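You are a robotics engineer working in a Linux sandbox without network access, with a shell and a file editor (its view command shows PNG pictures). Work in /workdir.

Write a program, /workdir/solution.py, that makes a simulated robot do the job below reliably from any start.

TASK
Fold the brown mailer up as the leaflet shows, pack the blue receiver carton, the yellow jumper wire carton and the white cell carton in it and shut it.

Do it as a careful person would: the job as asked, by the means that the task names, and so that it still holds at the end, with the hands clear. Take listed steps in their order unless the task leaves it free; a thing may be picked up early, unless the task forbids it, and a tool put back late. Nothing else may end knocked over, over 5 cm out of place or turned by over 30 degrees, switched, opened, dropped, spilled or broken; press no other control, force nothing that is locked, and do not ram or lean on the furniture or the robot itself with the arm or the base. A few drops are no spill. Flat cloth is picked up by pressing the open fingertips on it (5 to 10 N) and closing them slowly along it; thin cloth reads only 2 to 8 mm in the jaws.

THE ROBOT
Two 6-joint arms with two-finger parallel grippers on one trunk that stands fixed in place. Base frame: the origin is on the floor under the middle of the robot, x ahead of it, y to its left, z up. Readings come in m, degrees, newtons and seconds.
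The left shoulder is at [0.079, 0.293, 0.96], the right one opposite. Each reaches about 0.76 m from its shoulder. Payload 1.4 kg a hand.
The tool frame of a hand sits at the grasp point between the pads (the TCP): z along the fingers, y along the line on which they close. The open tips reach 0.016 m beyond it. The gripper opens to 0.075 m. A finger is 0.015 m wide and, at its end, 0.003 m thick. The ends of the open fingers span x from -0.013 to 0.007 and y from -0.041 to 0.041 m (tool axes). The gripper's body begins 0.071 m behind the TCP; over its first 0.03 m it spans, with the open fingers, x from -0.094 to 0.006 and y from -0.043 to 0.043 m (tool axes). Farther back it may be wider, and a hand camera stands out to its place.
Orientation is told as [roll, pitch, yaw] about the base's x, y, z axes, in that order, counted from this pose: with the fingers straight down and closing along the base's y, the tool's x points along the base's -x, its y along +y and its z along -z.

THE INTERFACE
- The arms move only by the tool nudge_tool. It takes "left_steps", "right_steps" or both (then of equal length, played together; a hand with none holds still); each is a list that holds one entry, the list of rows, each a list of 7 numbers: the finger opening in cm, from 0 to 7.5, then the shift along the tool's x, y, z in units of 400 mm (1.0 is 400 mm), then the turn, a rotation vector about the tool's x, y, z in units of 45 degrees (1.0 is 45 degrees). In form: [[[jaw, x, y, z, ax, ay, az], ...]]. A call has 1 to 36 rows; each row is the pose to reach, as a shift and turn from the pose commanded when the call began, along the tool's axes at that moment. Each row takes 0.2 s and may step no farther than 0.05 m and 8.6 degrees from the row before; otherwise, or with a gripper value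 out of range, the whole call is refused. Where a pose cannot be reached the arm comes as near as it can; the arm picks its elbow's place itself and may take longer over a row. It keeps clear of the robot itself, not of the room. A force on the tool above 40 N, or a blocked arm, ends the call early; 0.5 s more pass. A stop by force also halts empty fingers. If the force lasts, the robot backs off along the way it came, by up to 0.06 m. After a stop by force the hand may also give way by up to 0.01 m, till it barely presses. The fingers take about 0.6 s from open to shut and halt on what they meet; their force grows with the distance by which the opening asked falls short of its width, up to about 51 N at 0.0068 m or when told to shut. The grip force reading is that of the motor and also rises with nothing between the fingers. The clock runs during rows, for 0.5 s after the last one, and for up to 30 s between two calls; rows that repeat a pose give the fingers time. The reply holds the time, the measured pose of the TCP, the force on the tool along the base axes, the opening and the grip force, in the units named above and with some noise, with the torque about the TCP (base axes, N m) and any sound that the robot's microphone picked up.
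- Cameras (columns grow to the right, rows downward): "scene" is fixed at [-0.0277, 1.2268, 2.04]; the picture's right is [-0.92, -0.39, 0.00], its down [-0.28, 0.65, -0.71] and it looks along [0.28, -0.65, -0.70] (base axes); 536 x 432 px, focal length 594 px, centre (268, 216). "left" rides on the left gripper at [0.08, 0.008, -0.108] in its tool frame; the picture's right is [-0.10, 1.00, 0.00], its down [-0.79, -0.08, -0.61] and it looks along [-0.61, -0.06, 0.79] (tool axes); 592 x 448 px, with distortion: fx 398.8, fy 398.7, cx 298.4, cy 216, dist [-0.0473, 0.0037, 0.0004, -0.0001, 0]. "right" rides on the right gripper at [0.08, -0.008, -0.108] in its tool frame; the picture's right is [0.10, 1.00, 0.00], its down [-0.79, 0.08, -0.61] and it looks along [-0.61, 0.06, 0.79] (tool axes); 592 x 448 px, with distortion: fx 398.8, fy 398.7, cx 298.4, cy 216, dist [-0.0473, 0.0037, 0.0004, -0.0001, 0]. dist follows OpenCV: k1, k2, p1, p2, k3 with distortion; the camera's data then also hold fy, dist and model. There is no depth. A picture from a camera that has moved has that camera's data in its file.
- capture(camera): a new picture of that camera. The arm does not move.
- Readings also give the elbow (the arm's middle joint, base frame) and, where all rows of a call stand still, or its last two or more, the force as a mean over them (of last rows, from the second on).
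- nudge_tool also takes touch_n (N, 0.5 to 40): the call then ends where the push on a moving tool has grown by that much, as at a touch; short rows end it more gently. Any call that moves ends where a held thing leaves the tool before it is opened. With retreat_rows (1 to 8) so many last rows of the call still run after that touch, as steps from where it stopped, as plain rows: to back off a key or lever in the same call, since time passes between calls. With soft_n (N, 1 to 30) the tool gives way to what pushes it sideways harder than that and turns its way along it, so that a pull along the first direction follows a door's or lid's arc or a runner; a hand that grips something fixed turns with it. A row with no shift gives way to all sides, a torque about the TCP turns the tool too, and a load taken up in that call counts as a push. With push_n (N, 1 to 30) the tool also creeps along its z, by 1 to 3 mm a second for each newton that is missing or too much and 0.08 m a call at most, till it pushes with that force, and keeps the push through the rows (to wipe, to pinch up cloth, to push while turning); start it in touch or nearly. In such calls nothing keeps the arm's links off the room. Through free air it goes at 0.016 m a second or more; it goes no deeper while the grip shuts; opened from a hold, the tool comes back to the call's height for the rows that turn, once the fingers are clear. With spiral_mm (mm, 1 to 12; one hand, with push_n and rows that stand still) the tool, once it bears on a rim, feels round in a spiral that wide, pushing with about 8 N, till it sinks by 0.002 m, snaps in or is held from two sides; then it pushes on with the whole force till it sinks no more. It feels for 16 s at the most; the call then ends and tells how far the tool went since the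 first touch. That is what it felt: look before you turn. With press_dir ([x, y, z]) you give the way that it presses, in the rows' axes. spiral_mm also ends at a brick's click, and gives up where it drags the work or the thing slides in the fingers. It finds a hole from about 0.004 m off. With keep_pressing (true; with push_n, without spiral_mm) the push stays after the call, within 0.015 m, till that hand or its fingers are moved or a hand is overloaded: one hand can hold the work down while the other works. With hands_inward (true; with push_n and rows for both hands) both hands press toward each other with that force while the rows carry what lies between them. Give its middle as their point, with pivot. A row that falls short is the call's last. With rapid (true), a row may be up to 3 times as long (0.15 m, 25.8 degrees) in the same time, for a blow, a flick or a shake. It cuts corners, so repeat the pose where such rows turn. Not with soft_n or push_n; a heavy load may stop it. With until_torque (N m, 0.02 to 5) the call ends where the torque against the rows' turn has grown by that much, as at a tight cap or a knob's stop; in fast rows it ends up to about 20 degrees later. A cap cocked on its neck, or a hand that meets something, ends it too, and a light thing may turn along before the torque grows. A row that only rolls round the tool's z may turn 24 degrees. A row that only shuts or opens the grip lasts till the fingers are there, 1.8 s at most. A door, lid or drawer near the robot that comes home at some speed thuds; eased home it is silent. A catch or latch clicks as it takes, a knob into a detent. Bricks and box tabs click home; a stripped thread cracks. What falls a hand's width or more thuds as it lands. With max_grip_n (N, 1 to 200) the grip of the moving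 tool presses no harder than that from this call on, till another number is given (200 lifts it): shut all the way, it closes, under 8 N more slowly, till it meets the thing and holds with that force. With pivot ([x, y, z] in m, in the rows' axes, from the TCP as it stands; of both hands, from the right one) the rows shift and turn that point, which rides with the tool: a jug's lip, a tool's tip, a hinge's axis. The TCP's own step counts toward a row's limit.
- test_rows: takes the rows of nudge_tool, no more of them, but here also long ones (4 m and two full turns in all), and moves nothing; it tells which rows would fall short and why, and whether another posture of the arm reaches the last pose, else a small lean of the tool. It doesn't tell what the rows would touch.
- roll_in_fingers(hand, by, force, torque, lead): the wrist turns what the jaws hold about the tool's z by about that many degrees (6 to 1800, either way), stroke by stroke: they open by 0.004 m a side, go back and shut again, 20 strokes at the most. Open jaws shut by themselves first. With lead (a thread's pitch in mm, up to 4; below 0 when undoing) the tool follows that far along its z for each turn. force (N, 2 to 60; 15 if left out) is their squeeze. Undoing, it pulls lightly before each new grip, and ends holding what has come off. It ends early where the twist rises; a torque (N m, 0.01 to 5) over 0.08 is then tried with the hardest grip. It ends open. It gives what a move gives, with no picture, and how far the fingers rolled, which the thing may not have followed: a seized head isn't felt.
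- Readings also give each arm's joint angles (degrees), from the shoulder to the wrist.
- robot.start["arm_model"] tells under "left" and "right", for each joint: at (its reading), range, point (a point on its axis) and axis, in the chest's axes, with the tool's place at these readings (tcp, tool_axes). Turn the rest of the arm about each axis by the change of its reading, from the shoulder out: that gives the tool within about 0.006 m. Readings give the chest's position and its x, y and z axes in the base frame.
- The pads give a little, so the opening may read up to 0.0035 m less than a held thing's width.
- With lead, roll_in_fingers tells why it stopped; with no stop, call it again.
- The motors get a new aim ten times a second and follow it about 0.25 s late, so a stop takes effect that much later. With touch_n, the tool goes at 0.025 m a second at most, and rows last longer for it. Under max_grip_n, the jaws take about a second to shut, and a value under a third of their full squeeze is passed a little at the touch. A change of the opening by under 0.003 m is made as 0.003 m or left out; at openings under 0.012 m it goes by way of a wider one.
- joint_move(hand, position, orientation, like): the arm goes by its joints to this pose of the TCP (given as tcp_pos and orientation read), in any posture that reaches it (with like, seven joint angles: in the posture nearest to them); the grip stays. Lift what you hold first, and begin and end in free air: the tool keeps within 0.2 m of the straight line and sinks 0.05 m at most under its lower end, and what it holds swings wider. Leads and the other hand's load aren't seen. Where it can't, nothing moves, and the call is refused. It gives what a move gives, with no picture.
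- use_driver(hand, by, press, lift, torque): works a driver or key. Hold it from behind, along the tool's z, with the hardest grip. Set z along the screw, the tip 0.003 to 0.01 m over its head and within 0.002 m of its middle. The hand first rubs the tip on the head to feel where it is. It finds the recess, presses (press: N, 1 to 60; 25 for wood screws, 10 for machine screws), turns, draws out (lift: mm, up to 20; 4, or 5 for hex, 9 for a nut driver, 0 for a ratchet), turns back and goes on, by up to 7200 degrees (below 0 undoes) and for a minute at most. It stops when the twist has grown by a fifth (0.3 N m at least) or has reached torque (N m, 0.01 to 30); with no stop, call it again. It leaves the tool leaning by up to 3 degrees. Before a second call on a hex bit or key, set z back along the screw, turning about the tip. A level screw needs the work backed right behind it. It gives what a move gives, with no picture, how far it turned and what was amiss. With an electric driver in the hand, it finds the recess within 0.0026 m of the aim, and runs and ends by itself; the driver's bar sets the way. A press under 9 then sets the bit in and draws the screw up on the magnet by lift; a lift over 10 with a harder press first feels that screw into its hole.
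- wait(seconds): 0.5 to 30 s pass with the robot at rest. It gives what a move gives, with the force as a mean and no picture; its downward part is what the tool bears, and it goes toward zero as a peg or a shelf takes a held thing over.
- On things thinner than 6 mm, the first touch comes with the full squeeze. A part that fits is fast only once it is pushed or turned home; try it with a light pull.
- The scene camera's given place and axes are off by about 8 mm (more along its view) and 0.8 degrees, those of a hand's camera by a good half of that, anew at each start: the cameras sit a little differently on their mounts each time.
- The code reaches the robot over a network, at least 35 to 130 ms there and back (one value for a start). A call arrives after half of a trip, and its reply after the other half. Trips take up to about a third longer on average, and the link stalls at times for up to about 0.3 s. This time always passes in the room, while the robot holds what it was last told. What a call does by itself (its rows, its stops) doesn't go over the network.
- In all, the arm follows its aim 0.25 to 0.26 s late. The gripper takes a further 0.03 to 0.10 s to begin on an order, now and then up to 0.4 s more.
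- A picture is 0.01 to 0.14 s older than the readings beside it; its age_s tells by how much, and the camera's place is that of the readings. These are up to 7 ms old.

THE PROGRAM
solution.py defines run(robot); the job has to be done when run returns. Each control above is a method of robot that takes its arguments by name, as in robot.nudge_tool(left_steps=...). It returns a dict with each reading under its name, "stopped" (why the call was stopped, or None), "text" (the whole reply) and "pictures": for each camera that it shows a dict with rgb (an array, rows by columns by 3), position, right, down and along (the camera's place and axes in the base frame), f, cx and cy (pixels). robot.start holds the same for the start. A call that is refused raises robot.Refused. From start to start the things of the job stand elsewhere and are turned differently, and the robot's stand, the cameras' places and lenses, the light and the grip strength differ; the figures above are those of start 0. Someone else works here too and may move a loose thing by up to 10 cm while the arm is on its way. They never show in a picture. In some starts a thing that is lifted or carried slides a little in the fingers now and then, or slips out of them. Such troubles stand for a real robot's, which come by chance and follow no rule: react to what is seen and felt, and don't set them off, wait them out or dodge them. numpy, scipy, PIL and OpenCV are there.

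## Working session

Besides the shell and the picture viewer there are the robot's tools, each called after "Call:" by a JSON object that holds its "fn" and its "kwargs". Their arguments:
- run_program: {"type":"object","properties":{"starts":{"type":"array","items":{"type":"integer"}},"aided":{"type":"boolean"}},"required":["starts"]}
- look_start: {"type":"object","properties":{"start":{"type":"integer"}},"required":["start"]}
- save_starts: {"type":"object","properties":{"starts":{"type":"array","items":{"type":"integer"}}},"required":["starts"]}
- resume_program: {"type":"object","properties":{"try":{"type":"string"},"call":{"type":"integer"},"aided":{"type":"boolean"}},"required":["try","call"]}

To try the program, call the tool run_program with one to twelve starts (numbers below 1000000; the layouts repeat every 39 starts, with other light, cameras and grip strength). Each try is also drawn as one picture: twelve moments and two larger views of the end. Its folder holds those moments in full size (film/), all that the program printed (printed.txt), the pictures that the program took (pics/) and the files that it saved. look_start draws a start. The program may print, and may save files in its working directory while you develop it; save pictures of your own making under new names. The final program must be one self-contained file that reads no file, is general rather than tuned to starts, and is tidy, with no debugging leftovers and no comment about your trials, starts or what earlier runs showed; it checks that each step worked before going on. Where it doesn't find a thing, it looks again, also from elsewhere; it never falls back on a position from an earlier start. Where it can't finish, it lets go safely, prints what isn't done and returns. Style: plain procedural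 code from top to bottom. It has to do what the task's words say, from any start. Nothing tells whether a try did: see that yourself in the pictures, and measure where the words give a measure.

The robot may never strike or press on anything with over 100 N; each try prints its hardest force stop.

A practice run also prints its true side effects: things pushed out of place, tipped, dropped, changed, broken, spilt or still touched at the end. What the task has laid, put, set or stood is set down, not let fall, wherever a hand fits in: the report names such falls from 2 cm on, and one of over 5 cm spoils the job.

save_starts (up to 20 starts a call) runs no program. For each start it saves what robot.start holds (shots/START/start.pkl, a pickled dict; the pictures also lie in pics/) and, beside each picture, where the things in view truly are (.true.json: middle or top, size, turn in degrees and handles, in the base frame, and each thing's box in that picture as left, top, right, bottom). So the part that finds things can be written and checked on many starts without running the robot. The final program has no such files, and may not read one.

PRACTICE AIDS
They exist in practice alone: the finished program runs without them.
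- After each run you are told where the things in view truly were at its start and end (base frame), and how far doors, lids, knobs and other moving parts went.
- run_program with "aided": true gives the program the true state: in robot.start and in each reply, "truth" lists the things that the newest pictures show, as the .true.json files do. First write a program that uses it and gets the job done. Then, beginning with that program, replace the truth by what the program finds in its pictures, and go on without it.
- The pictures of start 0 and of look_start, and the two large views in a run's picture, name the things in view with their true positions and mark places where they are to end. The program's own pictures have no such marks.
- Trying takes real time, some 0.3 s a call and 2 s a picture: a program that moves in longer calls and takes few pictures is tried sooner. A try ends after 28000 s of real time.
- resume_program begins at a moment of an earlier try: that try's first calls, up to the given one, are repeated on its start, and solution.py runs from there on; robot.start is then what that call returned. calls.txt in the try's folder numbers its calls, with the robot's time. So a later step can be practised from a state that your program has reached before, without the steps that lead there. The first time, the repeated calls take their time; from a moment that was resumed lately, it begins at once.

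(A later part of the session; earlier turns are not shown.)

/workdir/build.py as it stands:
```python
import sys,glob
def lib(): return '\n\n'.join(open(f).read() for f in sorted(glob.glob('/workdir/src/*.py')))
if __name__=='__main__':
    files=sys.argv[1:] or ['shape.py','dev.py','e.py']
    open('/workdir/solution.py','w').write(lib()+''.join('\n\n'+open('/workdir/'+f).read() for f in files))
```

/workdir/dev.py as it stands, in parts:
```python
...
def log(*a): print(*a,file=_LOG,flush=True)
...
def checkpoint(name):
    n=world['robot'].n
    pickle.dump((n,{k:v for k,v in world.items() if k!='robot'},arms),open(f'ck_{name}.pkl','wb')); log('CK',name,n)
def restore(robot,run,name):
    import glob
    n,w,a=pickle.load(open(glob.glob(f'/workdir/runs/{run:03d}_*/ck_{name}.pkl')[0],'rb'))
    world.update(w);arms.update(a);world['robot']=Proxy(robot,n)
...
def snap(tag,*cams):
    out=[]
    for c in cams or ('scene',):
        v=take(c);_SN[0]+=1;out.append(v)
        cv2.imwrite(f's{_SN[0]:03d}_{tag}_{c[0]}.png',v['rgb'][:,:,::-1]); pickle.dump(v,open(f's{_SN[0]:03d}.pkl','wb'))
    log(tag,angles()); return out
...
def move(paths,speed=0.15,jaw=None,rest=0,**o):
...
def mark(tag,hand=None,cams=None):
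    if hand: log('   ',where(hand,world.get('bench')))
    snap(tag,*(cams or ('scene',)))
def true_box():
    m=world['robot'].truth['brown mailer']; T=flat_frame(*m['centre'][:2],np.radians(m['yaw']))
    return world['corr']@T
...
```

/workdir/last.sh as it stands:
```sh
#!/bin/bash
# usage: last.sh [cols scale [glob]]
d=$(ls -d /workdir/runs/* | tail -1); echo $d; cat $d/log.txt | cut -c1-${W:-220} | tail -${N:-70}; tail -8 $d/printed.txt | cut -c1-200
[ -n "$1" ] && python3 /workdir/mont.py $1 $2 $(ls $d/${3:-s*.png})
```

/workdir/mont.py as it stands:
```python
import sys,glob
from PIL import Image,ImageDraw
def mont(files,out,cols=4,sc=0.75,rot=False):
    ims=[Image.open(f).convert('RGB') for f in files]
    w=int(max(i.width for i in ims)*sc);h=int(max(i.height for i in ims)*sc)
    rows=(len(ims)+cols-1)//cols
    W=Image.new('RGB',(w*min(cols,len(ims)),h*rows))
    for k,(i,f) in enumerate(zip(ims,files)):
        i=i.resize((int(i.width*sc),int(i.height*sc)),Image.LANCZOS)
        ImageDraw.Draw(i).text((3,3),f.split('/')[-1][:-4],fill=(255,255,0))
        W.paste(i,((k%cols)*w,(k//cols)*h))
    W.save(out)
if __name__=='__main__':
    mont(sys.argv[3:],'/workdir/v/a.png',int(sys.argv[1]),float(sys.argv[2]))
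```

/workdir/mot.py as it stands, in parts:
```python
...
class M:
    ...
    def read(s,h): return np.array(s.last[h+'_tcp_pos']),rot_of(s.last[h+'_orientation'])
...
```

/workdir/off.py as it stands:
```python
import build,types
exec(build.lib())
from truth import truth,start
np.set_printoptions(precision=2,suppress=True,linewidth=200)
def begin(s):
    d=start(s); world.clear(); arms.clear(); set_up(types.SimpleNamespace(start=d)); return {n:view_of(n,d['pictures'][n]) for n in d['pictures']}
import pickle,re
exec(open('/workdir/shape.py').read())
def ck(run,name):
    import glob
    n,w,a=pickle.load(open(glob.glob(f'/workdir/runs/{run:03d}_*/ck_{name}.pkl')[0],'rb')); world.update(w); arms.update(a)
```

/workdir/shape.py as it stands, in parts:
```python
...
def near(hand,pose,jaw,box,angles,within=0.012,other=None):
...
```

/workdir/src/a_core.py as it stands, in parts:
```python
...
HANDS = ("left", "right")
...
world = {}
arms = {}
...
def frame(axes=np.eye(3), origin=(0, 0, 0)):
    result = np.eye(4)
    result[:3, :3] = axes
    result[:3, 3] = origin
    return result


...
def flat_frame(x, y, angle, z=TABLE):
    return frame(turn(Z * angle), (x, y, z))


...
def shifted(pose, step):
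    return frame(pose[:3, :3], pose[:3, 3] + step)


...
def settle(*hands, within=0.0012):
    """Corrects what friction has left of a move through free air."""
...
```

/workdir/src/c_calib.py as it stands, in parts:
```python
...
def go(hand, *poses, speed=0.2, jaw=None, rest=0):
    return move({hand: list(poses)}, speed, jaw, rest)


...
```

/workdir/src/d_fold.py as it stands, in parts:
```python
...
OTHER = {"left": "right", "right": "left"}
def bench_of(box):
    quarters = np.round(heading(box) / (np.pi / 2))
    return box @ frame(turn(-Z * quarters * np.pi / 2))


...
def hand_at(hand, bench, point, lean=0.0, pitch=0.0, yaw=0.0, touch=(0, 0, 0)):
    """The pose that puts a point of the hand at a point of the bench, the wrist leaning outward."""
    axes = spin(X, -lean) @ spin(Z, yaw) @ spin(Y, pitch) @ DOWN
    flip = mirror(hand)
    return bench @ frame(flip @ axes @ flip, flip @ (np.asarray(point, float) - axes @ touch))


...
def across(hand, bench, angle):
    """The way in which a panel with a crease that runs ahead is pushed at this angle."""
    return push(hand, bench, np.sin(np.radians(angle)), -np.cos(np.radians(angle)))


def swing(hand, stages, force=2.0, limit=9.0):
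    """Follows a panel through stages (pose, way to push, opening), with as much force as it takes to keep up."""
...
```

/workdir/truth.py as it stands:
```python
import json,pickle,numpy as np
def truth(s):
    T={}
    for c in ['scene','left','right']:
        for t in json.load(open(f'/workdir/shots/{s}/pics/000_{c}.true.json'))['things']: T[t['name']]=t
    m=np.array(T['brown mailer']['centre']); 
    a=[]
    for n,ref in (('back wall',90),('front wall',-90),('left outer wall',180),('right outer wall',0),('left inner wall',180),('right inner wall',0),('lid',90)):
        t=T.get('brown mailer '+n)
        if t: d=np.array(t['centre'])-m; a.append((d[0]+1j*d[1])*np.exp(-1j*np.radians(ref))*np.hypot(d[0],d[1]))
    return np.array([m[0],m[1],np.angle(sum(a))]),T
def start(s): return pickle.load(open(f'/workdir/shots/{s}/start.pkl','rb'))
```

View /workdir/v/a.png

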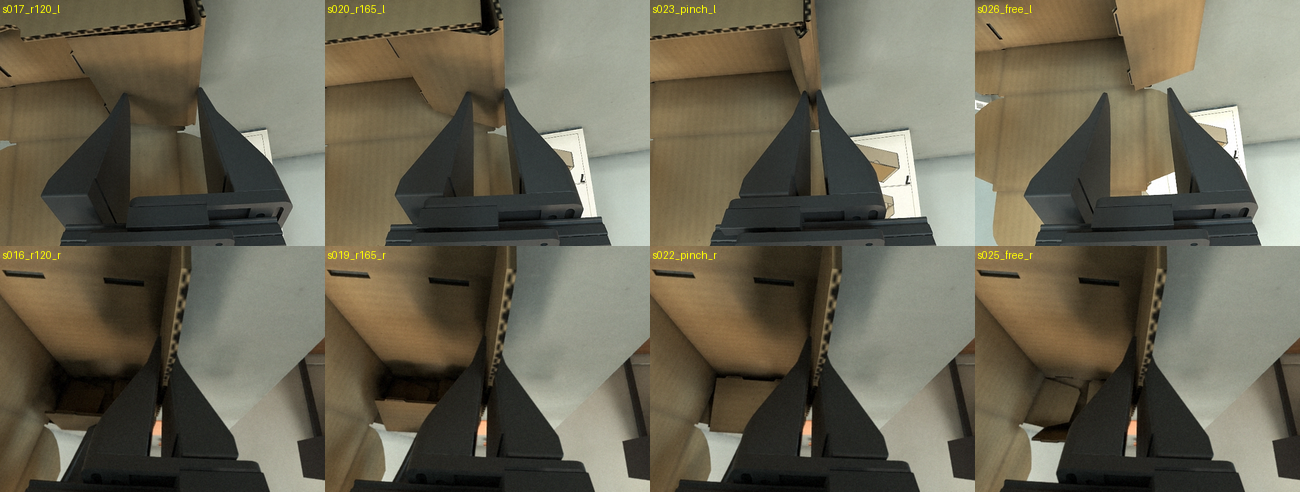

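```bash
cd /workdir && cat > roll.py <<'EOF'
def roll_stage(hand,bench,outer,rolled,lean,jaw=None,out=0.0935,d=0.042):
    e=lambda a:np.array([np.cos(np.radians(a)),np.sin(np.radians(a))])
    s=outer+rolled
    u,z=np.array([0.0909,0.0015])+0.063*e(outer)+0.0067*e(outer+min(rolled,90))+d*e(s)+0.0025*e(s-90)
    if jaw is None: jaw=out-u-0.001
    return hand_at(hand,bench,(0,u,z),lean,-25,0,(0,-jaw/2-0.001,0)),across(hand,bench,s),jaw
EOF
cat roll.py > e.py && cat >> e.py <<'EOF'
def run(robot):
    restore(robot,40,'roll'); bench=world['bench']; hand='left'
    S=lambda *a:roll_stage(hand,bench,*a)
    f=swing(hand,[S(45,0,55,0),S(60,0,48,0),S(75,0,40,0),S(90,0,35,0)],1,6)
    f=swing(hand,[S(90,15,30,0.015),S(90,30,25,0.02),S(90,45,20,0.03),S(90,60,15,0.045)],f,6); mark('r60',hand)
    f=swing(hand,[S(90,75,8,0.06),S(90,90,0,None,0.108)],f,5); mark('r90',hand,('scene','left'))
    f=swing(hand,[S(90,105,0,None,0.108),S(90,120,0,None,0.104)],f,5); mark('r120',hand,('scene','left'))
    f=swing(hand,[S(90,135,0,None,0.097),S(90,150,0,None,0.095)],f,5); mark('r150',hand,('scene','left')); checkpoint('r150')
    f=swing(hand,[S(90,165,0)],f,5); mark('r165',hand,('scene','left'))
    move({hand:[S(90,180,0)[0]]},jaw=0.0,rest=4,max_grip_n=200); log(world['reply']['left_grip_width']); mark('pinch',hand,('scene','right','left')); checkpoint('pinch')
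    go(hand,S(90,180,0)[0],jaw=0.04,rest=3); go(hand,shifted(S(90,180,0)[0],0.09*Z)); mark('free',hand,('scene','right','left')); checkpoint('side')
EOF
python3 build.py
```

```text
(no output)
```

Call:
{"fn": "resume_program", "kwargs": {"try": "040_start2", "call": 242, "aided": true}}

```text
start 2: the program ran to its end; ended at 476 s after 33 calls; force stops 0; side effects: spares box front is still touched; picture: runs/041_start2/film.png
truly, at the start (base frame, m): brown mailer middle [0.432, 0.118, 0.741], turned -93.0 degrees; blue receiver carton middle [0.301, -0.089, 0.748], turned 82.0 degrees; brown mailer inside top [0.436, 0.118, 0.743], turned -93.0 degrees; yellow jumper wire carton middle [0.376, -0.183, 0.748], turned 23.0 degrees; white cell carton middle [0.542, -0.108, 0.749], turned 130.0 degrees; brown mailer front wall middle [0.347, 0.122, 0.741], turned to 0.0 degrees (shut 90.0, open 0.0); brown mailer right inner wall middle [0.423, -0.073, 0.741], turned to 0.0 degrees (shut 90.0, open 0.0); brown mailer left front ear middle [0.354, 0.233, 0.741], turned to -0.0 degrees (shut 90.0, open 0.0); brown mailer right front ear middle [0.343, 0.011, 0.741], turned to -0.0 degrees (shut 90.0, open 0.0); brown mailer right wall top middle [0.424, -0.039, 0.741], turned to 0.0 degrees (shut 90.0, open 0.0); brown mailer left outer wall middle [0.438, 0.24, 0.741], turned to -0.0 degrees (shut 90.0, open 0.0); brown mailer right outer wall middle [0.426, -0.004, 0.741], turned to -0.0 degrees (shut 90.0, open 0.0); brown mailer left wall top middle [0.44, 0.275, 0.741], turned to 0.0 degrees (shut 90.0, open 0.0); brown mailer back wall middle [0.518, 0.114, 0.741], turned to -0.0 degrees (shut 90.0, open 0.0); brown mailer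 left inner wall middle [0.442, 0.309, 0.741], turned to 0.0 degrees (shut 90.0, open 0.0); brown mailer right back ear middle [0.511, 0.003, 0.741], turned to 0.0 degrees (shut 90.0, open 0.0)
truly, at the end (base frame, m): brown mailer middle [0.443, 0.132, 0.742], turned -103.0 degrees; blue receiver carton middle [0.301, -0.089, 0.748], turned 82.0 degrees; brown mailer inside top [0.446, 0.131, 0.743], turned -103.0 degrees; yellow jumper wire carton middle [0.376, -0.183, 0.748], turned 23.0 degrees; white cell carton middle [0.542, -0.108, 0.749], turned 130.0 degrees; brown mailer right front ear middle [0.366, 0.035, 0.772], turned to -0.9 degrees (shut 90.0, open 0.0); brown mailer left inner wall middle [0.465, 0.233, 0.811], turned to 65.6 degrees (shut 90.0, open 0.0); brown mailer front wall middle [0.39, 0.144, 0.773], turned to 90.4 degrees (shut 90.0, open 0.0); brown mailer left lid wing middle [0.533, 0.216, 0.856], turned to 18.0 degrees (shut 90.0, open 0.0); brown mailer right outer wall middle [0.416, 0.013, 0.742], turned to 0.2 degrees (shut 90.0, open 0.0); brown mailer left wall top middle [0.471, 0.26, 0.794], turned to 36.4 degrees (shut 90.0, open 0.0); brown mailer left back ear middle [0.498, 0.212, 0.776], turned to 83.9 degrees (shut 90.0, open 0.0); brown mailer left front ear middle [0.432, 0.224, 0.771], turned to 90.0 degrees (shut 90.0, open 0.0); brown mailer left outer wall middle [0.467, 0.24, 0.766], turned to 51.2 degrees (shut 90.0, open 0.0); brown mailer lid middle [0.518, 0.115, 0.855], turned to 0.2 degrees (shut 90.0, open 0.0); brown mailer right back ear middle [0.478, 0.011, 0.771], turned to -0.8 degrees (shut 90.0, open 0.0)
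truly, parts that move: brown mailer front wall turns from 90 (shut) to 0 (open) degrees: 0 at the start, 0 to 90.4 on the way, 90.4 at the end; brown mailer right inner wall turns from 90 (shut) to 0 (open) degrees: 0 at the start, 0 to 0 on the way, 0 at the end; brown mailer left front ear turns from 90 (shut) to 0 (open) degrees: -0 at the start, -0 to 98.1 on the way, 90 at the end; brown mailer right front ear turns from 90 (shut) to 0 (open) degrees: -0 at the start, -0.9 to -0 on the way, -0.9 at the end; brown mailer right wall top turns from 90 (shut) to 0 (open) degrees: 0 at the start, 0 to 0 on the way, 0 at the end; brown mailer left outer wall turns from 90 (shut) to 0 (open) degrees: -0 at the start, -0 to 90.6 on the way, 51.2 at the end; brown mailer right outer wall turns from 90 (shut) to 0 (open) degrees: -0 at the start, -0 to 0.2 on the way, 0.2 at the end; brown mailer left wall top turns from 90 (shut) to 0 (open) degrees: 0 at the start, 0 to 70.7 on the way, 36.4 at the end
```

```bash
cd /workdir && ./last.sh ; d=$(ls -d runs/* | tail -1); python3 mont.py 3 0.7 $d/s*_l.png
```

```text
/workdir/runs/041_start2
    f=1.0 lag=-3.5 [  1. 170.  80.] [ -0. 172.  78.]
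    f=0.6 lag=-0.9 [ -0. 148.  96.] [ -0. 150.  96.]
    f=0.5 lag=0.4 [  1. 123. 108.] [  0. 123. 108.]
    f=0.5 lag=1.1 [ -0.  95. 111.] [ -0.  94. 113.]
    f=0.7 lag=-0.5 [  0.  87. 109.] [ -0.  88. 108.]
    f=0.6 lag=2.5 [  1.  81. 105.] [  0.  79. 103.]
    f=1.0 lag=1.8 [ 2. 73. 98.] [ 0. 73. 95.]
    f=1.3 lag=1.1 [ 2. 69. 88.] [ 0. 73. 85.]
    l at [ 2.  69.4 88.1] goal [ 0.  72.7 84.9] dq [ 0.6 -0.5  1.5 -1.   2.3  0.7] F [4.3, 0.9, 2.2]
r60 bw=76 fw=90 lbe=93 lfe=98 liw=13 llwg=24 low=91 lwt=47 ld=1 rbe=-1 rfe=-1 | [0.443, 0.132, 0.741] -103.0 t0
    f=1.6 lag=1.0 [ 2. 69. 78.] [ 0. 75. 75.]
    f=1.8 lag=0.8 [ 1. 70. 68.] [-0. 76. 67.]
    l at [ 1.2 70.  67.8] goal [-0.  75.6 67. ] dq [ 0.   1.9  1.3 -0.5  2.3  0.1] F [0.2, 0.1, 5.5]
r90 bw=77 fw=90 lbe=93 lfe=98 liw=27 llwg=24 low=88 lwt=69 ld=1 rbe=-1 rfe=-1 | [0.443, 0.132, 0.741] -103.0 t0
    f=1.9 lag=0.5 [ 1. 75. 56.] [ 0. 76. 56.]
    f=2.0 lag=-0.7 [ 1. 77. 46.] [ 0. 76. 46.]
    l at [ 0.6 76.9 45.5] goal [ 0.  75.8 45.7] dq [-0.2  1.7  1.4 -0.8  1.7 -0.3] F [0.4, -0.7, 5.3]
r120 bw=77 fw=90 lbe=89 lfe=98 liw=60 llwg=24 low=87 lwt=67 ld=1 rbe=-1 rfe=-1 | [0.443, 0.132, 0.741] -103.0 t0
    f=1.9 lag=-1.1 [-0. 77. 37.] [ 0. 75. 37.]
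    f=1.7 lag=1.5 [ 1. 78. 31.] [ 0. 79. 29.]
    l at [ 0.9 77.8 31.1] goal [ 0.  78.5 29.4] dq [-0.8  1.9  0.8 -0.7  0.9 -1.3] F [-2.0, -2.8, 5.3]
r150 bw=77 fw=90 lbe=89 lfe=94 liw=90 llwg=24 low=89 lwt=61 rbe=-1 rfe=-1 | [0.442, 0.132, 0.741] -102.0 t0
CK r150 263
    f=2.0 lag=1.8 [ 1. 82. 29.] [-0. 83. 25.]
    l at [ 1.1 81.9 28.7] goal [-0.  82.7 24.6] dq [-0.8  2.2  0.9 -1.4  1.1 -1.5] F [-2.8, -1.5, 8.2]
r165 bw=77 fw=90 lbe=89 lfe=92 liw=106 llwg=24 low=89 lwt=57 rbe=-1 rfe=-1 | [0.442, 0.132, 0.741] -102.0 t0
0.0081
    l at [ 1.6 86.7 28.2] goal [ 0.  88.1 22.5] dq [-0.3  2.3  0.9 -1.8 -0.9 -1.3] F [-3.7, -1.2, 8.8]
pinch bw=78 fw=90 lbe=90 lfe=90 liw=122 llwg=24 low=90 lwt=57 rbe=-1 rfe=-1 | [0.443, 0.132, 0.741] -103.0 t0
CK pinch 270
    l at [ 10.1  83.1 121.4] goal [  0.   88.1 112.5] dq [-0.3 -1.  -1.   2.9  0.4 -0.8] F [-0.8, 0.5, -3.5]
free fw=90 lbe=84 lfe=90 liw=66 llwg=18 low=51 lwt=36 rbe=-1 rfe=-1 | [0.443, 0.132, 0.742] -103.0 t0
CK side 275
```

View /workdir/v/a.png

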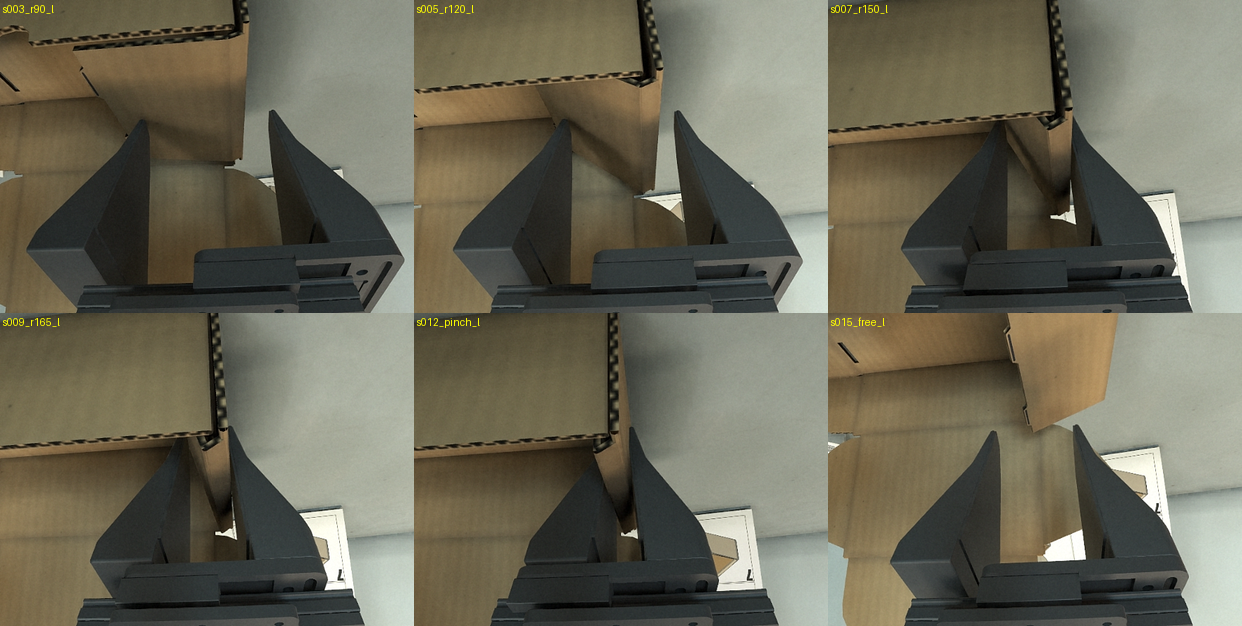

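```bash
cd /workdir && cat > o1.py <<'EOF'
from off import *
begin(2); ck(38,'upright'); exec(open('roll.py').read())
for box in (flat_frame(0.443,0.132,np.radians(-103)),flat_frame(0.42,0.10,-np.pi/2)):
  bench=bench_of(box)
  for hand in HANDS:
    oh=OTHER[hand]; s='+' if hand=='right' else '-'
    P,w,jaw=roll_stage(hand,bench,90,105,0,None,0.108)
    for a in (62,89):
      for pitch,yaw in ((-45,-90),(-60,-90),(-55,-70)):
        H=hand_at(oh,bench,(0.054+0.205*np.cos(np.radians(a))+0.004,0.055,0.205*np.sin(np.radians(a))),0,pitch,yaw)
        A={'front':90,'back':a,'front ear'+s:90,'back ear'+s:90}
        print(oh,a,pitch,yaw,near(oh,H,0.0,box,A,0.012,P))
    print('roller',near(hand,P,jaw,box,dict(A,**{'outer'+s:90,'top'+s:80,'inner'+s:25}),0.012))
EOF
python3 o1.py
```

```text
right 62 -45 -90 UNREACHABLE
right 62 -60 -90 tuck:-1(f+20)
right 62 -55 -70 tuck:-1(f-16)
right 89 -45 -90 tuck:-1(f+12)
right 89 -60 -90 tuck:-1(f+12)
right 89 -55 -70 tuck:-1(f+8)
roller lid:1(f-72) tuck:4(f-80) wing-:7(f+68) inner-:-1(f-0)
left 62 -45 -90 UNREACHABLE
left 62 -60 -90 UNREACHABLE
left 62 -55 -70 UNREACHABLE
left 89 -45 -90 UNREACHABLE
left 89 -60 -90 UNREACHABLE
left 89 -55 -70 tuck:-1(f-8)
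roller lid:1(f+72) tuck:4(f+80) wing+:7(f-68) inner+:-1(f+0)
right 62 -45 -90 UNREACHABLE
right 62 -60 -90 UNREACHABLE
right 62 -55 -70 tuck:-1(f-16)
right 89 -45 -90 tuck:-1(f+12)
right 89 -60 -90 tuck:-1(f+12)
right 89 -55 -70 tuck:-1(f+8)
roller lid:1(f-72) tuck:4(f-80) wing-:7(f+68) inner-:-1(f-0)
left 62 -45 -90 UNREACHABLE
left 62 -60 -90 UNREACHABLE
left 62 -55 -70 tuck:-1(f+16)
left 89 -45 -90 tuck:-1(f-12)
left 89 -60 -90 tuck:-1(f-12)
left 89 -55 -70 tuck:-1(f-8)
roller lid:1(f+72) tuck:4(f+80) wing+:7(f-68) inner+:-1(f+0)
```

```bash
cd /workdir && cat roll.py > e.py && cat >> e.py <<'EOF'
def run(robot):
    restore(robot,41,'r150'); bench=world['bench']; hand='left'
    back=bench@frame(origin=(-0.008,0,0))
    S=lambda *a:roll_stage(hand,back,*a)
    go(hand,S(90,135,0,None,0.10)[0],jaw=S(90,135,0,None,0.10)[2],speed=0.05)
    f=swing(hand,[S(90,120,0,None,0.10),S(90,110,0,None,0.10)],1.5,5)
    H=arms['right']['goal']; go('right',H,jaw=0.036,rest=3); go('right',H@frame(origin=(0,0,-0.06)))
    def T(a,r=0.21): return hand_at('right',bench,(0.054+r*np.cos(np.radians(a))+0.004,0.05,r*np.sin(np.radians(a))),0,-60,-80)
    go('right',hand_at('right',bench,(-0.02,0.12,0.2),0,-55,-85),T(80,0.26),T(68,0.25),T(68),jaw=0.0); mark('behind','right')
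    go('right',T(80),T(89),speed=0.05,rest=1); settle('right'); mark('pulled','right',('scene','left')); checkpoint('pulled')
    f=swing(hand,[S(90,120,0,None,0.10),S(90,135,0,None,0.097),S(90,150,0,None,0.095)],f,5); mark('r150',hand,('scene','left'))
    f=swing(hand,[S(90,165,0)],f,5); mark('r165',hand,('scene','left'))
    move({hand:[S(90,180,0)[0]]},jaw=0.0,rest=4,max_grip_n=200); log(world['reply']['left_grip_width']); mark('pinch',hand,('scene','right','left')); checkpoint('pinch')
    go(hand,S(90,180,0)[0],jaw=0.04,rest=3); go(hand,shifted(S(90,180,0)[0],0.09*Z)); mark('free',hand,('scene','right','left')); checkpoint('side')
EOF
python3 build.py
```

```text
(no output)
```

Call:
{"fn": "resume_program", "kwargs": {"try": "041_start2", "call": 263, "aided": true}}

```text
start 2: the program ran to its end; ended at 498 s after 31 calls; force stops 0; side effects: spares box flap is still touched; picture: runs/042_start2/film.png
truly, at the start (base frame, m): brown mailer middle [0.432, 0.118, 0.741], turned -93.0 degrees; blue receiver carton middle [0.301, -0.089, 0.748], turned 82.0 degrees; brown mailer inside top [0.436, 0.118, 0.743], turned -93.0 degrees; yellow jumper wire carton middle [0.376, -0.183, 0.748], turned 23.0 degrees; white cell carton middle [0.542, -0.108, 0.749], turned 130.0 degrees; brown mailer front wall middle [0.347, 0.122, 0.741], turned to 0.0 degrees (shut 90.0, open 0.0); brown mailer right inner wall middle [0.423, -0.073, 0.741], turned to 0.0 degrees (shut 90.0, open 0.0); brown mailer left front ear middle [0.354, 0.233, 0.741], turned to -0.0 degrees (shut 90.0, open 0.0); brown mailer right front ear middle [0.343, 0.011, 0.741], turned to -0.0 degrees (shut 90.0, open 0.0); brown mailer right wall top middle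 [0.424, -0.039, 0.741], turned to 0.0 degrees (shut 90.0, open 0.0); brown mailer left outer wall middle [0.438, 0.24, 0.741], turned to -0.0 degrees (shut 90.0, open 0.0); brown mailer right outer wall middle [0.426, -0.004, 0.741], turned to -0.0 degrees (shut 90.0, open 0.0); brown mailer left wall top middle [0.44, 0.275, 0.741], turned to 0.0 degrees (shut 90.0, open 0.0); brown mailer back wall middle [0.518, 0.114, 0.741], turned to -0.0 degrees (shut 90.0, open 0.0); brown mailer left inner wall middle [0.442, 0.309, 0.741], turned to 0.0 degrees (shut 90.0, open 0.0); brown mailer right back ear middle [0.511, 0.003, 0.741], turned to 0.0 degrees (shut 90.0, open 0.0)
truly, at the end (base frame, m): brown mailer middle [0.424, 0.126, 0.741], turned -116.0 degrees; blue receiver carton middle [0.297, -0.094, 0.748], turned 75.0 degrees; brown mailer inside top [0.427, 0.124, 0.743], turned -116.0 degrees; yellow jumper wire carton middle [0.376, -0.183, 0.748], turned 23.0 degrees; brown mailer tuck flap middle [0.488, 0.095, 0.936], turned to 1.5 degrees (shut 90.0, open 0.0); brown mailer left inner wall middle [0.468, 0.219, 0.812], turned to 61.9 degrees (shut 90.0, open 0.0); brown mailer left lid wing middle [0.521, 0.192, 0.857], turned to 14.8 degrees (shut 90.0, open 0.0); brown mailer left wall top middle [0.48, 0.244, 0.794], turned to 38.0 degrees (shut 90.0, open 0.0); brown mailer left front ear middle [0.431, 0.221, 0.774], turned to 87.1 degrees (shut 90.0, open 0.0); brown mailer left outer wall middle [0.471, 0.226, 0.766], turned to 51.1 degrees (shut 90.0, open 0.0); brown mailer lid middle [0.482, 0.098, 0.856], turned to 1.5 degrees (shut 90.0, open 0.0); brown mailer right lid wing middle [0.438, 0.005, 0.857], turned to 0.1 degrees (shut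 90.0, open 0.0); brown mailer front wall middle [0.371, 0.151, 0.772], turned to 82.6 degrees (shut 90.0, open 0.0); brown mailer back wall middle [0.475, 0.101, 0.773], turned to 83.7 degrees (shut 90.0, open 0.0); brown mailer right back ear middle [0.427, 0.001, 0.771], turned to -0.8 degrees (shut 90.0, open 0.0); brown mailer right front ear middle [0.323, 0.051, 0.771], turned to -0.9 degrees (shut 90.0, open 0.0)
truly, parts that move: brown mailer front wall turns from 90 (shut) to 0 (open) degrees: 0 at the start, 0 to 90.4 on the way, 82.6 at the end; brown mailer right inner wall turns from 90 (shut) to 0 (open) degrees: 0 at the start, 0 to 0 on the way, 0 at the end; brown mailer left front ear turns from 90 (shut) to 0 (open) degrees: -0 at the start, -0 to 98.1 on the way, 87.1 at the end; brown mailer right front ear turns from 90 (shut) to 0 (open) degrees: -0 at the start, -0.9 to -0 on the way, -0.9 at the end; brown mailer right wall top turns from 90 (shut) to 0 (open) degrees: 0 at the start, 0 to 0 on the way, 0 at the end; brown mailer left outer wall turns from 90 (shut) to 0 (open) degrees: -0 at the start, -0 to 90.6 on the way, 51.1 at the end; brown mailer right outer wall turns from 90 (shut) to 0 (open) degrees: -0 at the start, -0 to 1.4 on the way, 0.3 at the end; brown mailer left wall top turns from 90 (shut) to 0 (open) degrees: 0 at the start, 0 to 71.7 on the way, 38 at the end
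```

```bash
cd /workdir && ./last.sh ; d=$(ls -d runs/* | tail -1); python3 mont.py 3 0.7 $d/s*_l.png $d/s*pulled_s.png
```

```text
/workdir/runs/042_start2
    f=1.5 lag=-2.5 [-6. 76. 44.] [-8. 74. 46.]
    f=1.0 lag=-0.6 [-6. 73. 52.] [-8. 72. 52.]
    r at [136.  -60.9 193.7] goal [136.7 -50.  194.7] dq [ 1.   0.1 -2.2 -2.4  1.   1. ] F [7.0, 2.1, -1.1]
behind bw=77 fw=83 lbe=88 lfe=94 liw=69 llwg=24 low=85 lwt=54 ld=1 rbe=-1 rfe=-1 tf=1 | [0.442, 0.133, 0.741] -102.0 t0
    r at [ 60.6 -52.6 208.1] goal [ 61.7 -50.  210. ] dq [ 0.2  3.  -3.5  2.1 -0.4 -0.3] F [-8.3, -5.0, -1.2]
pulled bw=87 fw=83 lbe=89 lfe=91 liw=68 llwg=17 low=83 lwt=52 ld=2 rbe=-1 tf=2 | [0.437, 0.137, 0.741] -107.0 t0
CK pulled 277
    f=0.9 lag=3.0 [-4. 78. 51.] [-8. 74. 46.]
    f=1.5 lag=-4.5 [-8. 80. 35.] [-8. 75. 37.]
    f=0.7 lag=-2.4 [-8. 81. 30.] [-8. 79. 29.]
    l at [-8.1 81.3 29.5] goal [-8.  78.5 29.4] dq [-0.3  1.4  1.2 -1.6 -1.1 -0.6] F [-0.4, -0.8, 5.1]
r150 bw=85 fw=83 lbe=90 lfe=90 liw=86 llwg=16 low=90 lwt=67 ld=2 rbe=-1 tf=2 | [0.434, 0.139, 0.742] -109.0 t0
    f=0.4 lag=-1.2 [-7. 84. 25.] [-8. 83. 25.]
    l at [-6.9 84.  25. ] goal [-8.  82.7 24.6] dq [-0.2  1.3  1.  -1.3 -0.8 -0.7] F [-1.2, -0.9, 4.7]
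r165 bw=86 fw=83 lbe=89 lfe=90 liw=96 llwg=15 low=89 lwt=72 ld=2 rbe=-1 tf=2 | [0.433, 0.136, 0.742] -109.0 t0
0.0084
    l at [-6.7 84.9 24.2] goal [-8.  88.1 22.5] dq [-0.6  1.5  1.  -1.5 -0.7 -0.3] F [-3.2, -0.6, 6.7]
pinch bw=86 fw=83 lbe=90 lfe=90 liw=112 llwg=5 low=90 lwt=68 ld=5 rbe=-1 rfe=-1 tf=3 | [0.439, 0.13, 0.742] -105.0 t0
CK pinch 289
    l at [  4.4  87.6 120.3] goal [ -8.   88.1 112.5] dq [-0.2 -1.7 -0.1  2.5 -0.7 -0.3] F [-0.4, -1.0, -3.1]
free bw=84 fw=83 lfe=87 liw=62 llwg=15 low=51 lwt=38 ld=2 rbe=-1 rfe=-1 tf=2 | [0.424, 0.126, 0.741] -116.0 t0
CK side 294
```

View /workdir/v/a.png

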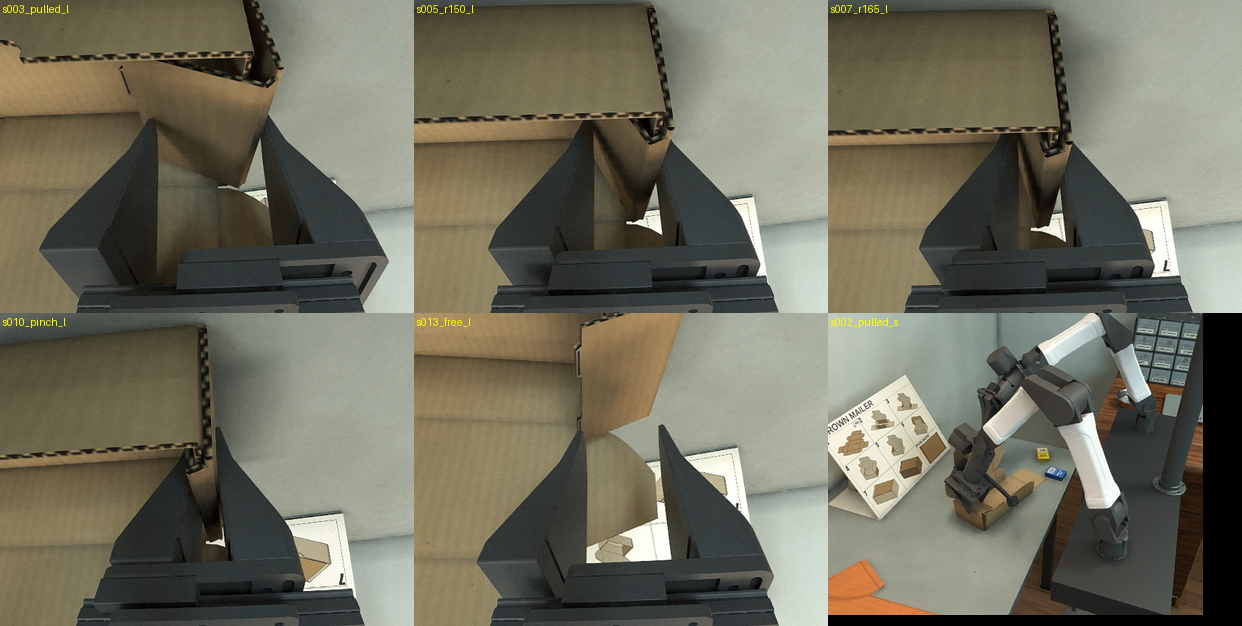

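```bash
cd /workdir && cat > e.py <<'EOF'
def run(robot):
    restore(robot,42,'pinch'); snap('x'); bench=world['bench']=bench_of(true_box()); hand='left'
    def P(ahead,z,pitch): return hand_at(hand,bench,(ahead,0.0875,z),0,pitch)
    go(hand,arms[hand]['goal'],jaw=0.016,rest=3); mark('loose',hand)
    go(hand,P(0.02,0.028,-35),P(0.028,0.025,-50),speed=0.03,rest=1); mark('tilted',hand,('scene','left'))
    for z,f in ((0.018,0),(0.014,3),(0.014,8),(0.014,14),(0.014,20)):
        go(hand,(P(0.028,z,-50),-f*Z),speed=0.03,rest=2); mark(f'p{f}',hand)
    snap('pressed','left')
    go(hand,(P(0.028,z,-50),-f*Z),jaw=0.0,rest=4); log(world['reply']['left_grip_width']); mark('pinch',hand,('scene','left'))
    go(hand,P(0.028,0.02,-50),jaw=0.04,rest=3); go(hand,P(0.0,0.11,-35)); mark('free',hand,('scene','left')); checkpoint('side')
EOF
python3 build.py
```

```text
(no output)
```

Call:
{"fn": "resume_program", "kwargs": {"try": "042_start2", "call": 289, "aided": true}}

```text
start 2: the program ran to its end; ended at 515 s after 24 calls; force stops 0; side effects: spares box flap is still touched; picture: runs/043_start2/film.png
truly, at the start (base frame, m): brown mailer middle [0.432, 0.118, 0.741], turned -93.0 degrees; blue receiver carton middle [0.301, -0.089, 0.748], turned 82.0 degrees; brown mailer inside top [0.436, 0.118, 0.743], turned -93.0 degrees; yellow jumper wire carton middle [0.376, -0.183, 0.748], turned 23.0 degrees; white cell carton middle [0.542, -0.108, 0.749], turned 130.0 degrees; brown mailer front wall middle [0.347, 0.122, 0.741], turned to 0.0 degrees (shut 90.0, open 0.0); brown mailer right inner wall middle [0.423, -0.073, 0.741], turned to 0.0 degrees (shut 90.0, open 0.0); brown mailer left front ear middle [0.354, 0.233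, 0.741], turned to -0.0 degrees (shut 90.0, open 0.0); brown mailer right front ear middle [0.343, 0.011, 0.741], turned to -0.0 degrees (shut 90.0, open 0.0); brown mailer right wall top middle [0.424, -0.039, 0.741], turned to 0.0 degrees (shut 90.0, open 0.0); brown mailer left outer wall middle [0.438, 0.24, 0.741], turned to -0.0 degrees (shut 90.0, open 0.0); brown mailer right outer wall middle [0.426, -0.004, 0.741], turned to -0.0 degrees (shut 90.0, open 0.0); brown mailer left wall top middle [0.44, 0.275, 0.741], turned to 0.0 degrees (shut 90.0, open 0.0); brown mailer back wall middle [0.518, 0.114, 0.741], turned to -0.0 degrees (shut 90.0, open 0.0); brown mailer left inner wall middle [0.442, 0.309, 0.741], turned to 0.0 degrees (shut 90.0, open 0.0); brown mailer right back ear middle [0.511, 0.003, 0.741], turned to 0.0 degrees (shut 90.0, open 0.0)
truly, at the end (base frame, m): brown mailer middle [0.437, 0.157, 0.787], turned -112.0 degrees; blue receiver carton middle [0.301, -0.089, 0.748], turned 82.0 degrees; yellow jumper wire carton middle [0.376, -0.183, 0.748], turned 23.0 degrees; brown mailer left wall top middle [0.466, 0.227, 0.873], turned to 44.4 degrees (shut 90.0, open 0.0); brown mailer left inner wall middle [0.457, 0.205, 0.853], turned to 84.0 degrees (shut 90.0, open 0.0); brown mailer left outer wall middle [0.468, 0.235, 0.84], turned to 84.9 degrees (shut 90.0, open 0.0); brown mailer left front ear middle [0.433, 0.242, 0.841], turned to 88.2 degrees (shut 90.0, open 0.0); brown mailer tuck flap middle [0.473, 0.092, 0.977], turned to 1.5 degrees (shut 90.0, open 0.0); brown mailer left back ear middle [0.495, 0.218, 0.838], turned to 88.9 degrees (shut 90.0, open 0.0); brown mailer lid middle [0.48, 0.11, 0.899], turned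 to 1.6 degrees (shut 90.0, open 0.0); brown mailer left lid wing middle [0.512, 0.204, 0.924], turned to 14.7 degrees (shut 90.0, open 0.0); brown mailer right lid wing middle [0.443, 0.018, 0.875], turned to 0.1 degrees (shut 90.0, open 0.0); brown mailer front wall middle [0.379, 0.173, 0.817], turned to 80.1 degrees (shut 90.0, open 0.0); brown mailer back wall middle [0.486, 0.13, 0.818], turned to 87.6 degrees (shut 90.0, open 0.0); brown mailer right back ear middle [0.446, 0.03, 0.79], turned to -0.7 degrees (shut 90.0, open 0.0); brown mailer right front ear middle [0.339, 0.073, 0.79], turned to -0.8 degrees (shut 90.0, open 0.0)
truly, parts that move: brown mailer front wall turns from 90 (shut) to 0 (open) degrees: 0 at the start, 0 to 90.4 on the way, 80.1 at the end; brown mailer right inner wall turns from 90 (shut) to 0 (open) degrees: 0 at the start, 0 to 0 on the way, 0 at the end; brown mailer left front ear turns from 90 (shut) to 0 (open) degrees: -0 at the start, -0 to 94.5 on the way, 88.2 at the end; brown mailer right front ear turns from 90 (shut) to 0 (open) degrees: -0 at the start, -0.9 to -0 on the way, -0.8 at the end; brown mailer right wall top turns from 90 (shut) to 0 (open) degrees: 0 at the start, 0 to 0 on the way, 0 at the end; brown mailer left outer wall turns from 90 (shut) to 0 (open) degrees: -0 at the start, -0 to 90.3 on the way, 84.9 at the end; brown mailer right outer wall turns from 90 (shut) to 0 (open) degrees: -0 at the start, -0 to 0.2 on the way, 0.1 at the end; brown mailer left wall top turns from 90 (shut) to 0 (open) degrees: 0 at the start, 0 to 71.7 on the way, 44.4 at the end
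```

```bash
cd /workdir && ./last.sh ; d=$(ls -d runs/* | tail -1); python3 mont.py 4 0.55 $d/s*_l.png
```

```text
/workdir/runs/043_start2
x bw=86 fw=83 lbe=90 lfe=90 liw=112 llwg=5 low=90 lwt=68 ld=5 rbe=-1 tf=3 | [0.439, 0.13, 0.742] -105.0 t0
    l at [-6.2 87.7 25.4] goal [-8.  91.7 22.5] dq [-0.7  1.7  1.1 -1.7 -0.8 -0.3] F [-0.1, -0.6, 0.4]
loose bw=86 fw=83 lbe=90 lfe=90 liw=110 llwg=11 low=90 lwt=65 ld=2 rbe=-1 tf=2 | [0.436, 0.133, 0.742] -108.0 t0
    l at [21.4 86.1 18.5] goal [28.  87.5 25. ] dq [-0.4  1.   0.8 -2.7 -1.2  0.9] F [0.0, -1.0, 4.3]
tilted bw=90 fw=82 lbe=90 lfe=90 liw=112 llwg=15 low=90 lwt=64 ld=2 rbe=-1 rfe=-1 tf=2 | [0.454, 0.127, 0.743] -110.0 t2
    l at [25.8 86.  18.2] goal [28.  87.5 18. ] dq [-0.3  1.8  0.7 -2.1 -1.   0.9] F [-1.2, 0.2, 6.2]
p0 bw=91 fw=82 lbe=90 lfe=90 liw=112 llwg=15 low=90 lwt=64 ld=2 rbe=-1 rfe=-1 tf=2 | [0.456, 0.126, 0.742] -110.0 t1
    l at [28.4 85.1 18.3] goal [28.  87.5 14. ] dq [-0.4  3.   0.9  1.4 -0.8  0.7] F [-2.9, 0.6, 11.7]
p3 bw=91 fw=83 lbe=90 lfe=90 liw=112 llwg=15 low=90 lwt=63 ld=2 rfe=-1 tf=2 | [0.456, 0.126, 0.742] -110.0 t0
    l at [27.9 84.4 16.9] goal [28.  87.5 14. ] dq [-0.5  4.3  1.9  6.2 -0.6  0.6] F [-4.7, 1.1, 19.9]
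p8 bw=91 fw=83 lbe=90 lfe=90 liw=112 llwg=15 low=90 lwt=63 ld=2 rfe=-1 tf=2 | [0.456, 0.126, 0.742] -110.0 t0
    l at [25.4 83.7 14.3] goal [28.  87.5 14. ] dq [-0.5  5.9  3.1 11.4 -0.4  0.5] F [-2.6, -0.6, 22.9]
p14 bw=91 fw=83 lbe=90 lfe=90 liw=112 llwg=15 low=90 lwt=63 ld=2 rfe=-1 tf=2 | [0.456, 0.126, 0.742] -110.0 t0
    l at [19.7 83.7  6.7] goal [28.  87.5 14. ] dq [-0.4  6.8  3.9 17.2 -0.2  0.5] F [-2.0, -0.7, 26.4]
p20 bw=91 fw=83 lbe=90 lfe=90 liw=112 llwg=15 low=90 lwt=63 ld=2 rfe=-1 tf=2 | [0.456, 0.126, 0.742] -110.0 t0
pressed bw=91 fw=83 lbe=90 lfe=90 liw=112 llwg=15 low=90 lwt=63 ld=2 rfe=-1 tf=2 | [0.456, 0.126, 0.742] -110.0 t0
0.0087
    l at [19.6 85.7  6.6] goal [28.  87.5 14. ] dq [-0.2  6.9  4.  16.7 -0.3  0.9] F [-1.9, 0.6, 26.2]
pinch bw=91 fw=83 lbe=90 lfe=90 liw=115 llwg=15 low=90 lwt=65 ld=4 rfe=-1 tf=2 | [0.46, 0.126, 0.743] -108.0 t1
    l at [ 14.1  89.3 119.1] goal [  0.   87.5 110. ] dq [-0.1 -1.4 -1.4  4.8  0.2 -0.7] F [0.0, -0.8, -3.5]
free bw=88 fw=80 lbe=89 lfe=88 liw=87 llwg=15 low=86 lwt=46 ld=2 rbe=-1 rfe=-1 tf=2 | [0.438, 0.158, 0.792] -112.0 t15
CK side 313
```

View /workdir/v/a.png

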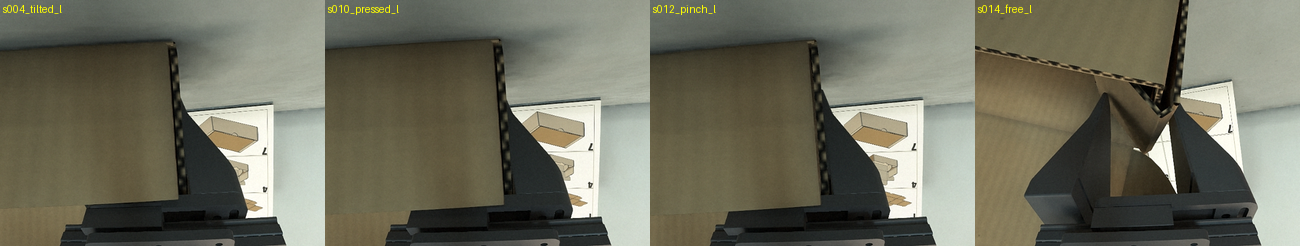

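```bash
cd /workdir && cat > e.py <<'EOF'
def hold_front(hand,bench):
    H=hand_at(hand,bench,(-0.054,0.05,0.034),0,-30,-90)
    go(hand,hand_at(hand,bench,(-0.056,0.08,0.11),0,-30,-90),jaw=0.036,rest=1); go(hand,shifted(H,-0.003*bench[:3,0]),speed=0.08); settle(hand)
    move({hand:[H]},jaw=0.0,rest=5,max_grip_n=30); log('grip',world['reply'][hand+'_grip_width'],world['reply'][hand+'_grip_force'])
    go(hand,(H,-8*Z),rest=2)
def run(robot):
    restore(robot,42,'pinch'); hand='left'
    go('right',arms['right']['goal']@frame(origin=(0,0,-0.07))); snap('x'); bench=world['bench']=bench_of(true_box())
    go('right',hand_at('right',bench,(-0.04,0.12,0.2),0,-45,-85))
    hold_front('right',bench); mark('held','right'); bench=world['bench']=bench_of(true_box())
    def P(ahead,z,pitch): return hand_at(hand,bench,(ahead,0.0875,z),0,pitch)
    move({hand:[arms[hand]['goal']]},jaw=0.0,rest=3,max_grip_n=4); mark('loose',hand); log(world['reply']['left_grip_width'],world['reply']['left_grip_force'])
    ahead=3*bench[:3,0]
    go(hand,(P(0.015,0.028,-35),ahead),(P(0.028,0.025,-46),ahead),speed=0.03,rest=1); mark('tilted',hand,('scene','left'))
    for z,f in ((0.016,3),(0.011,6),(0.011,10),(0.011,15),(0.011,20)):
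        go(hand,(P(0.028,z,-46),-f*Z),speed=0.03,rest=2); mark(f'p{f}',hand)
    snap('pressed','left')
    move({hand:[(P(0.028,z,-46),-f*Z)]},jaw=0.0,rest=4,max_grip_n=200); log(world['reply']['left_grip_width']); mark('pinch',hand,('scene','left'))
    go(hand,P(0.028,0.02,-46),jaw=0.04,rest=3); mark('open',hand,('scene','right')); checkpoint('side')
EOF
python3 build.py
```

```text
(no output)
```

Call:
{"fn": "resume_program", "kwargs": {"try": "042_start2", "call": 289, "aided": true}}

```text
start 2: the program ran to its end; ended at 526 s after 34 calls; force stops 0; side effects: spares box front is still touched; picture: runs/044_start2/film.png
truly, at the start (base frame, m): brown mailer middle [0.432, 0.118, 0.741], turned -93.0 degrees; blue receiver carton middle [0.301, -0.089, 0.748], turned 82.0 degrees; brown mailer inside top [0.436, 0.118, 0.743], turned -93.0 degrees; yellow jumper wire carton middle [0.376, -0.183, 0.748], turned 23.0 degrees; white cell carton middle [0.542, -0.108, 0.749], turned 130.0 degrees; brown mailer front wall middle [0.347, 0.122, 0.741], turned to 0.0 degrees (shut 90.0, open 0.0); brown mailer right inner wall middle [0.423, -0.073, 0.741], turned to 0.0 degrees (shut 90.0, open 0.0); brown mailer left front ear middle [0.354, 0.233, 0.741], turned to -0.0 degrees (shut 90.0, open 0.0); brown mailer right front ear middle [0.343, 0.011, 0.741], turned to -0.0 degrees (shut 90.0, open 0.0); brown mailer right wall top middle [0.424, -0.039, 0.741], turned to 0.0 degrees (shut 90.0, open 0.0); brown mailer left outer wall middle [0.438, 0.24, 0.741], turned to -0.0 degrees (shut 90.0, open 0.0); brown mailer right outer wall middle [0.426, -0.004, 0.741], turned to -0.0 degrees (shut 90.0, open 0.0); brown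 mailer left wall top middle [0.44, 0.275, 0.741], turned to 0.0 degrees (shut 90.0, open 0.0); brown mailer back wall middle [0.518, 0.114, 0.741], turned to -0.0 degrees (shut 90.0, open 0.0); brown mailer left inner wall middle [0.442, 0.309, 0.741], turned to 0.0 degrees (shut 90.0, open 0.0); brown mailer right back ear middle [0.511, 0.003, 0.741], turned to 0.0 degrees (shut 90.0, open 0.0)
truly, at the end (base frame, m): brown mailer middle [0.457, 0.121, 0.742], turned -107.0 degrees; blue receiver carton middle [0.301, -0.089, 0.748], turned 82.0 degrees; brown mailer inside top [0.461, 0.12, 0.743], turned -107.0 degrees; yellow jumper wire carton middle [0.376, -0.183, 0.748], turned 23.0 degrees; brown mailer left inner wall middle [0.481, 0.201, 0.775], turned to 99.1 degrees (shut 90.0, open 0.0); brown mailer left outer wall middle [0.483, 0.208, 0.774], turned to 89.6 degrees (shut 90.0, open 0.0); brown mailer left front ear middle [0.453, 0.214, 0.772], turned to 89.5 degrees (shut 90.0, open 0.0); brown mailer left back ear middle [0.512, 0.196, 0.773], turned to 89.5 degrees (shut 90.0, open 0.0); brown mailer left wall top middle [0.482, 0.205, 0.806], turned to 80.2 degrees (shut 90.0, open 0.0); brown mailer right front ear middle [0.371, 0.031, 0.772], turned to -0.8 degrees (shut 90.0, open 0.0); brown mailer front wall middle [0.404, 0.137, 0.773], turned to 88.5 degrees (shut 90.0, open 0.0); brown mailer right outer wall middle [0.421, 0.004, 0.742], turned to 0.2 degrees (shut 90.0, open 0.0); brown mailer back wall middle [0.51, 0.105, 0.774], turned to 87.6 degrees (shut 90.0, open 0.0); brown mailer left lid wing middle [0.536, 0.203, 0.858], turned to 15.0 degrees (shut 90.0, open 0.0); brown mailer right lid wing middle [0.482, 0.006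, 0.858], turned to 0.1 degrees (shut 90.0, open 0.0); brown mailer lid middle [0.512, 0.104, 0.858], turned to 0.6 degrees (shut 90.0, open 0.0)
truly, parts that move: brown mailer front wall turns from 90 (shut) to 0 (open) degrees: 0 at the start, 0 to 88.8 on the way, 88.5 at the end; brown mailer right inner wall turns from 90 (shut) to 0 (open) degrees: 0 at the start, 0 to 0 on the way, -0 at the end; brown mailer left front ear turns from 90 (shut) to 0 (open) degrees: -0 at the start, -0 to 89.6 on the way, 89.5 at the end; brown mailer right front ear turns from 90 (shut) to 0 (open) degrees: -0 at the start, -0.9 to -0 on the way, -0.8 at the end; brown mailer right wall top turns from 90 (shut) to 0 (open) degrees: 0 at the start, 0 to 0 on the way, -0 at the end; brown mailer left outer wall turns from 90 (shut) to 0 (open) degrees: -0 at the start, -0 to 90 on the way, 89.6 at the end; brown mailer right outer wall turns from 90 (shut) to 0 (open) degrees: -0 at the start, -0 to 0.2 on the way, 0.2 at the end; brown mailer left wall top turns from 90 (shut) to 0 (open) degrees: 0 at the start, 0 to 80.2 on the way, 80.2 at the end
```

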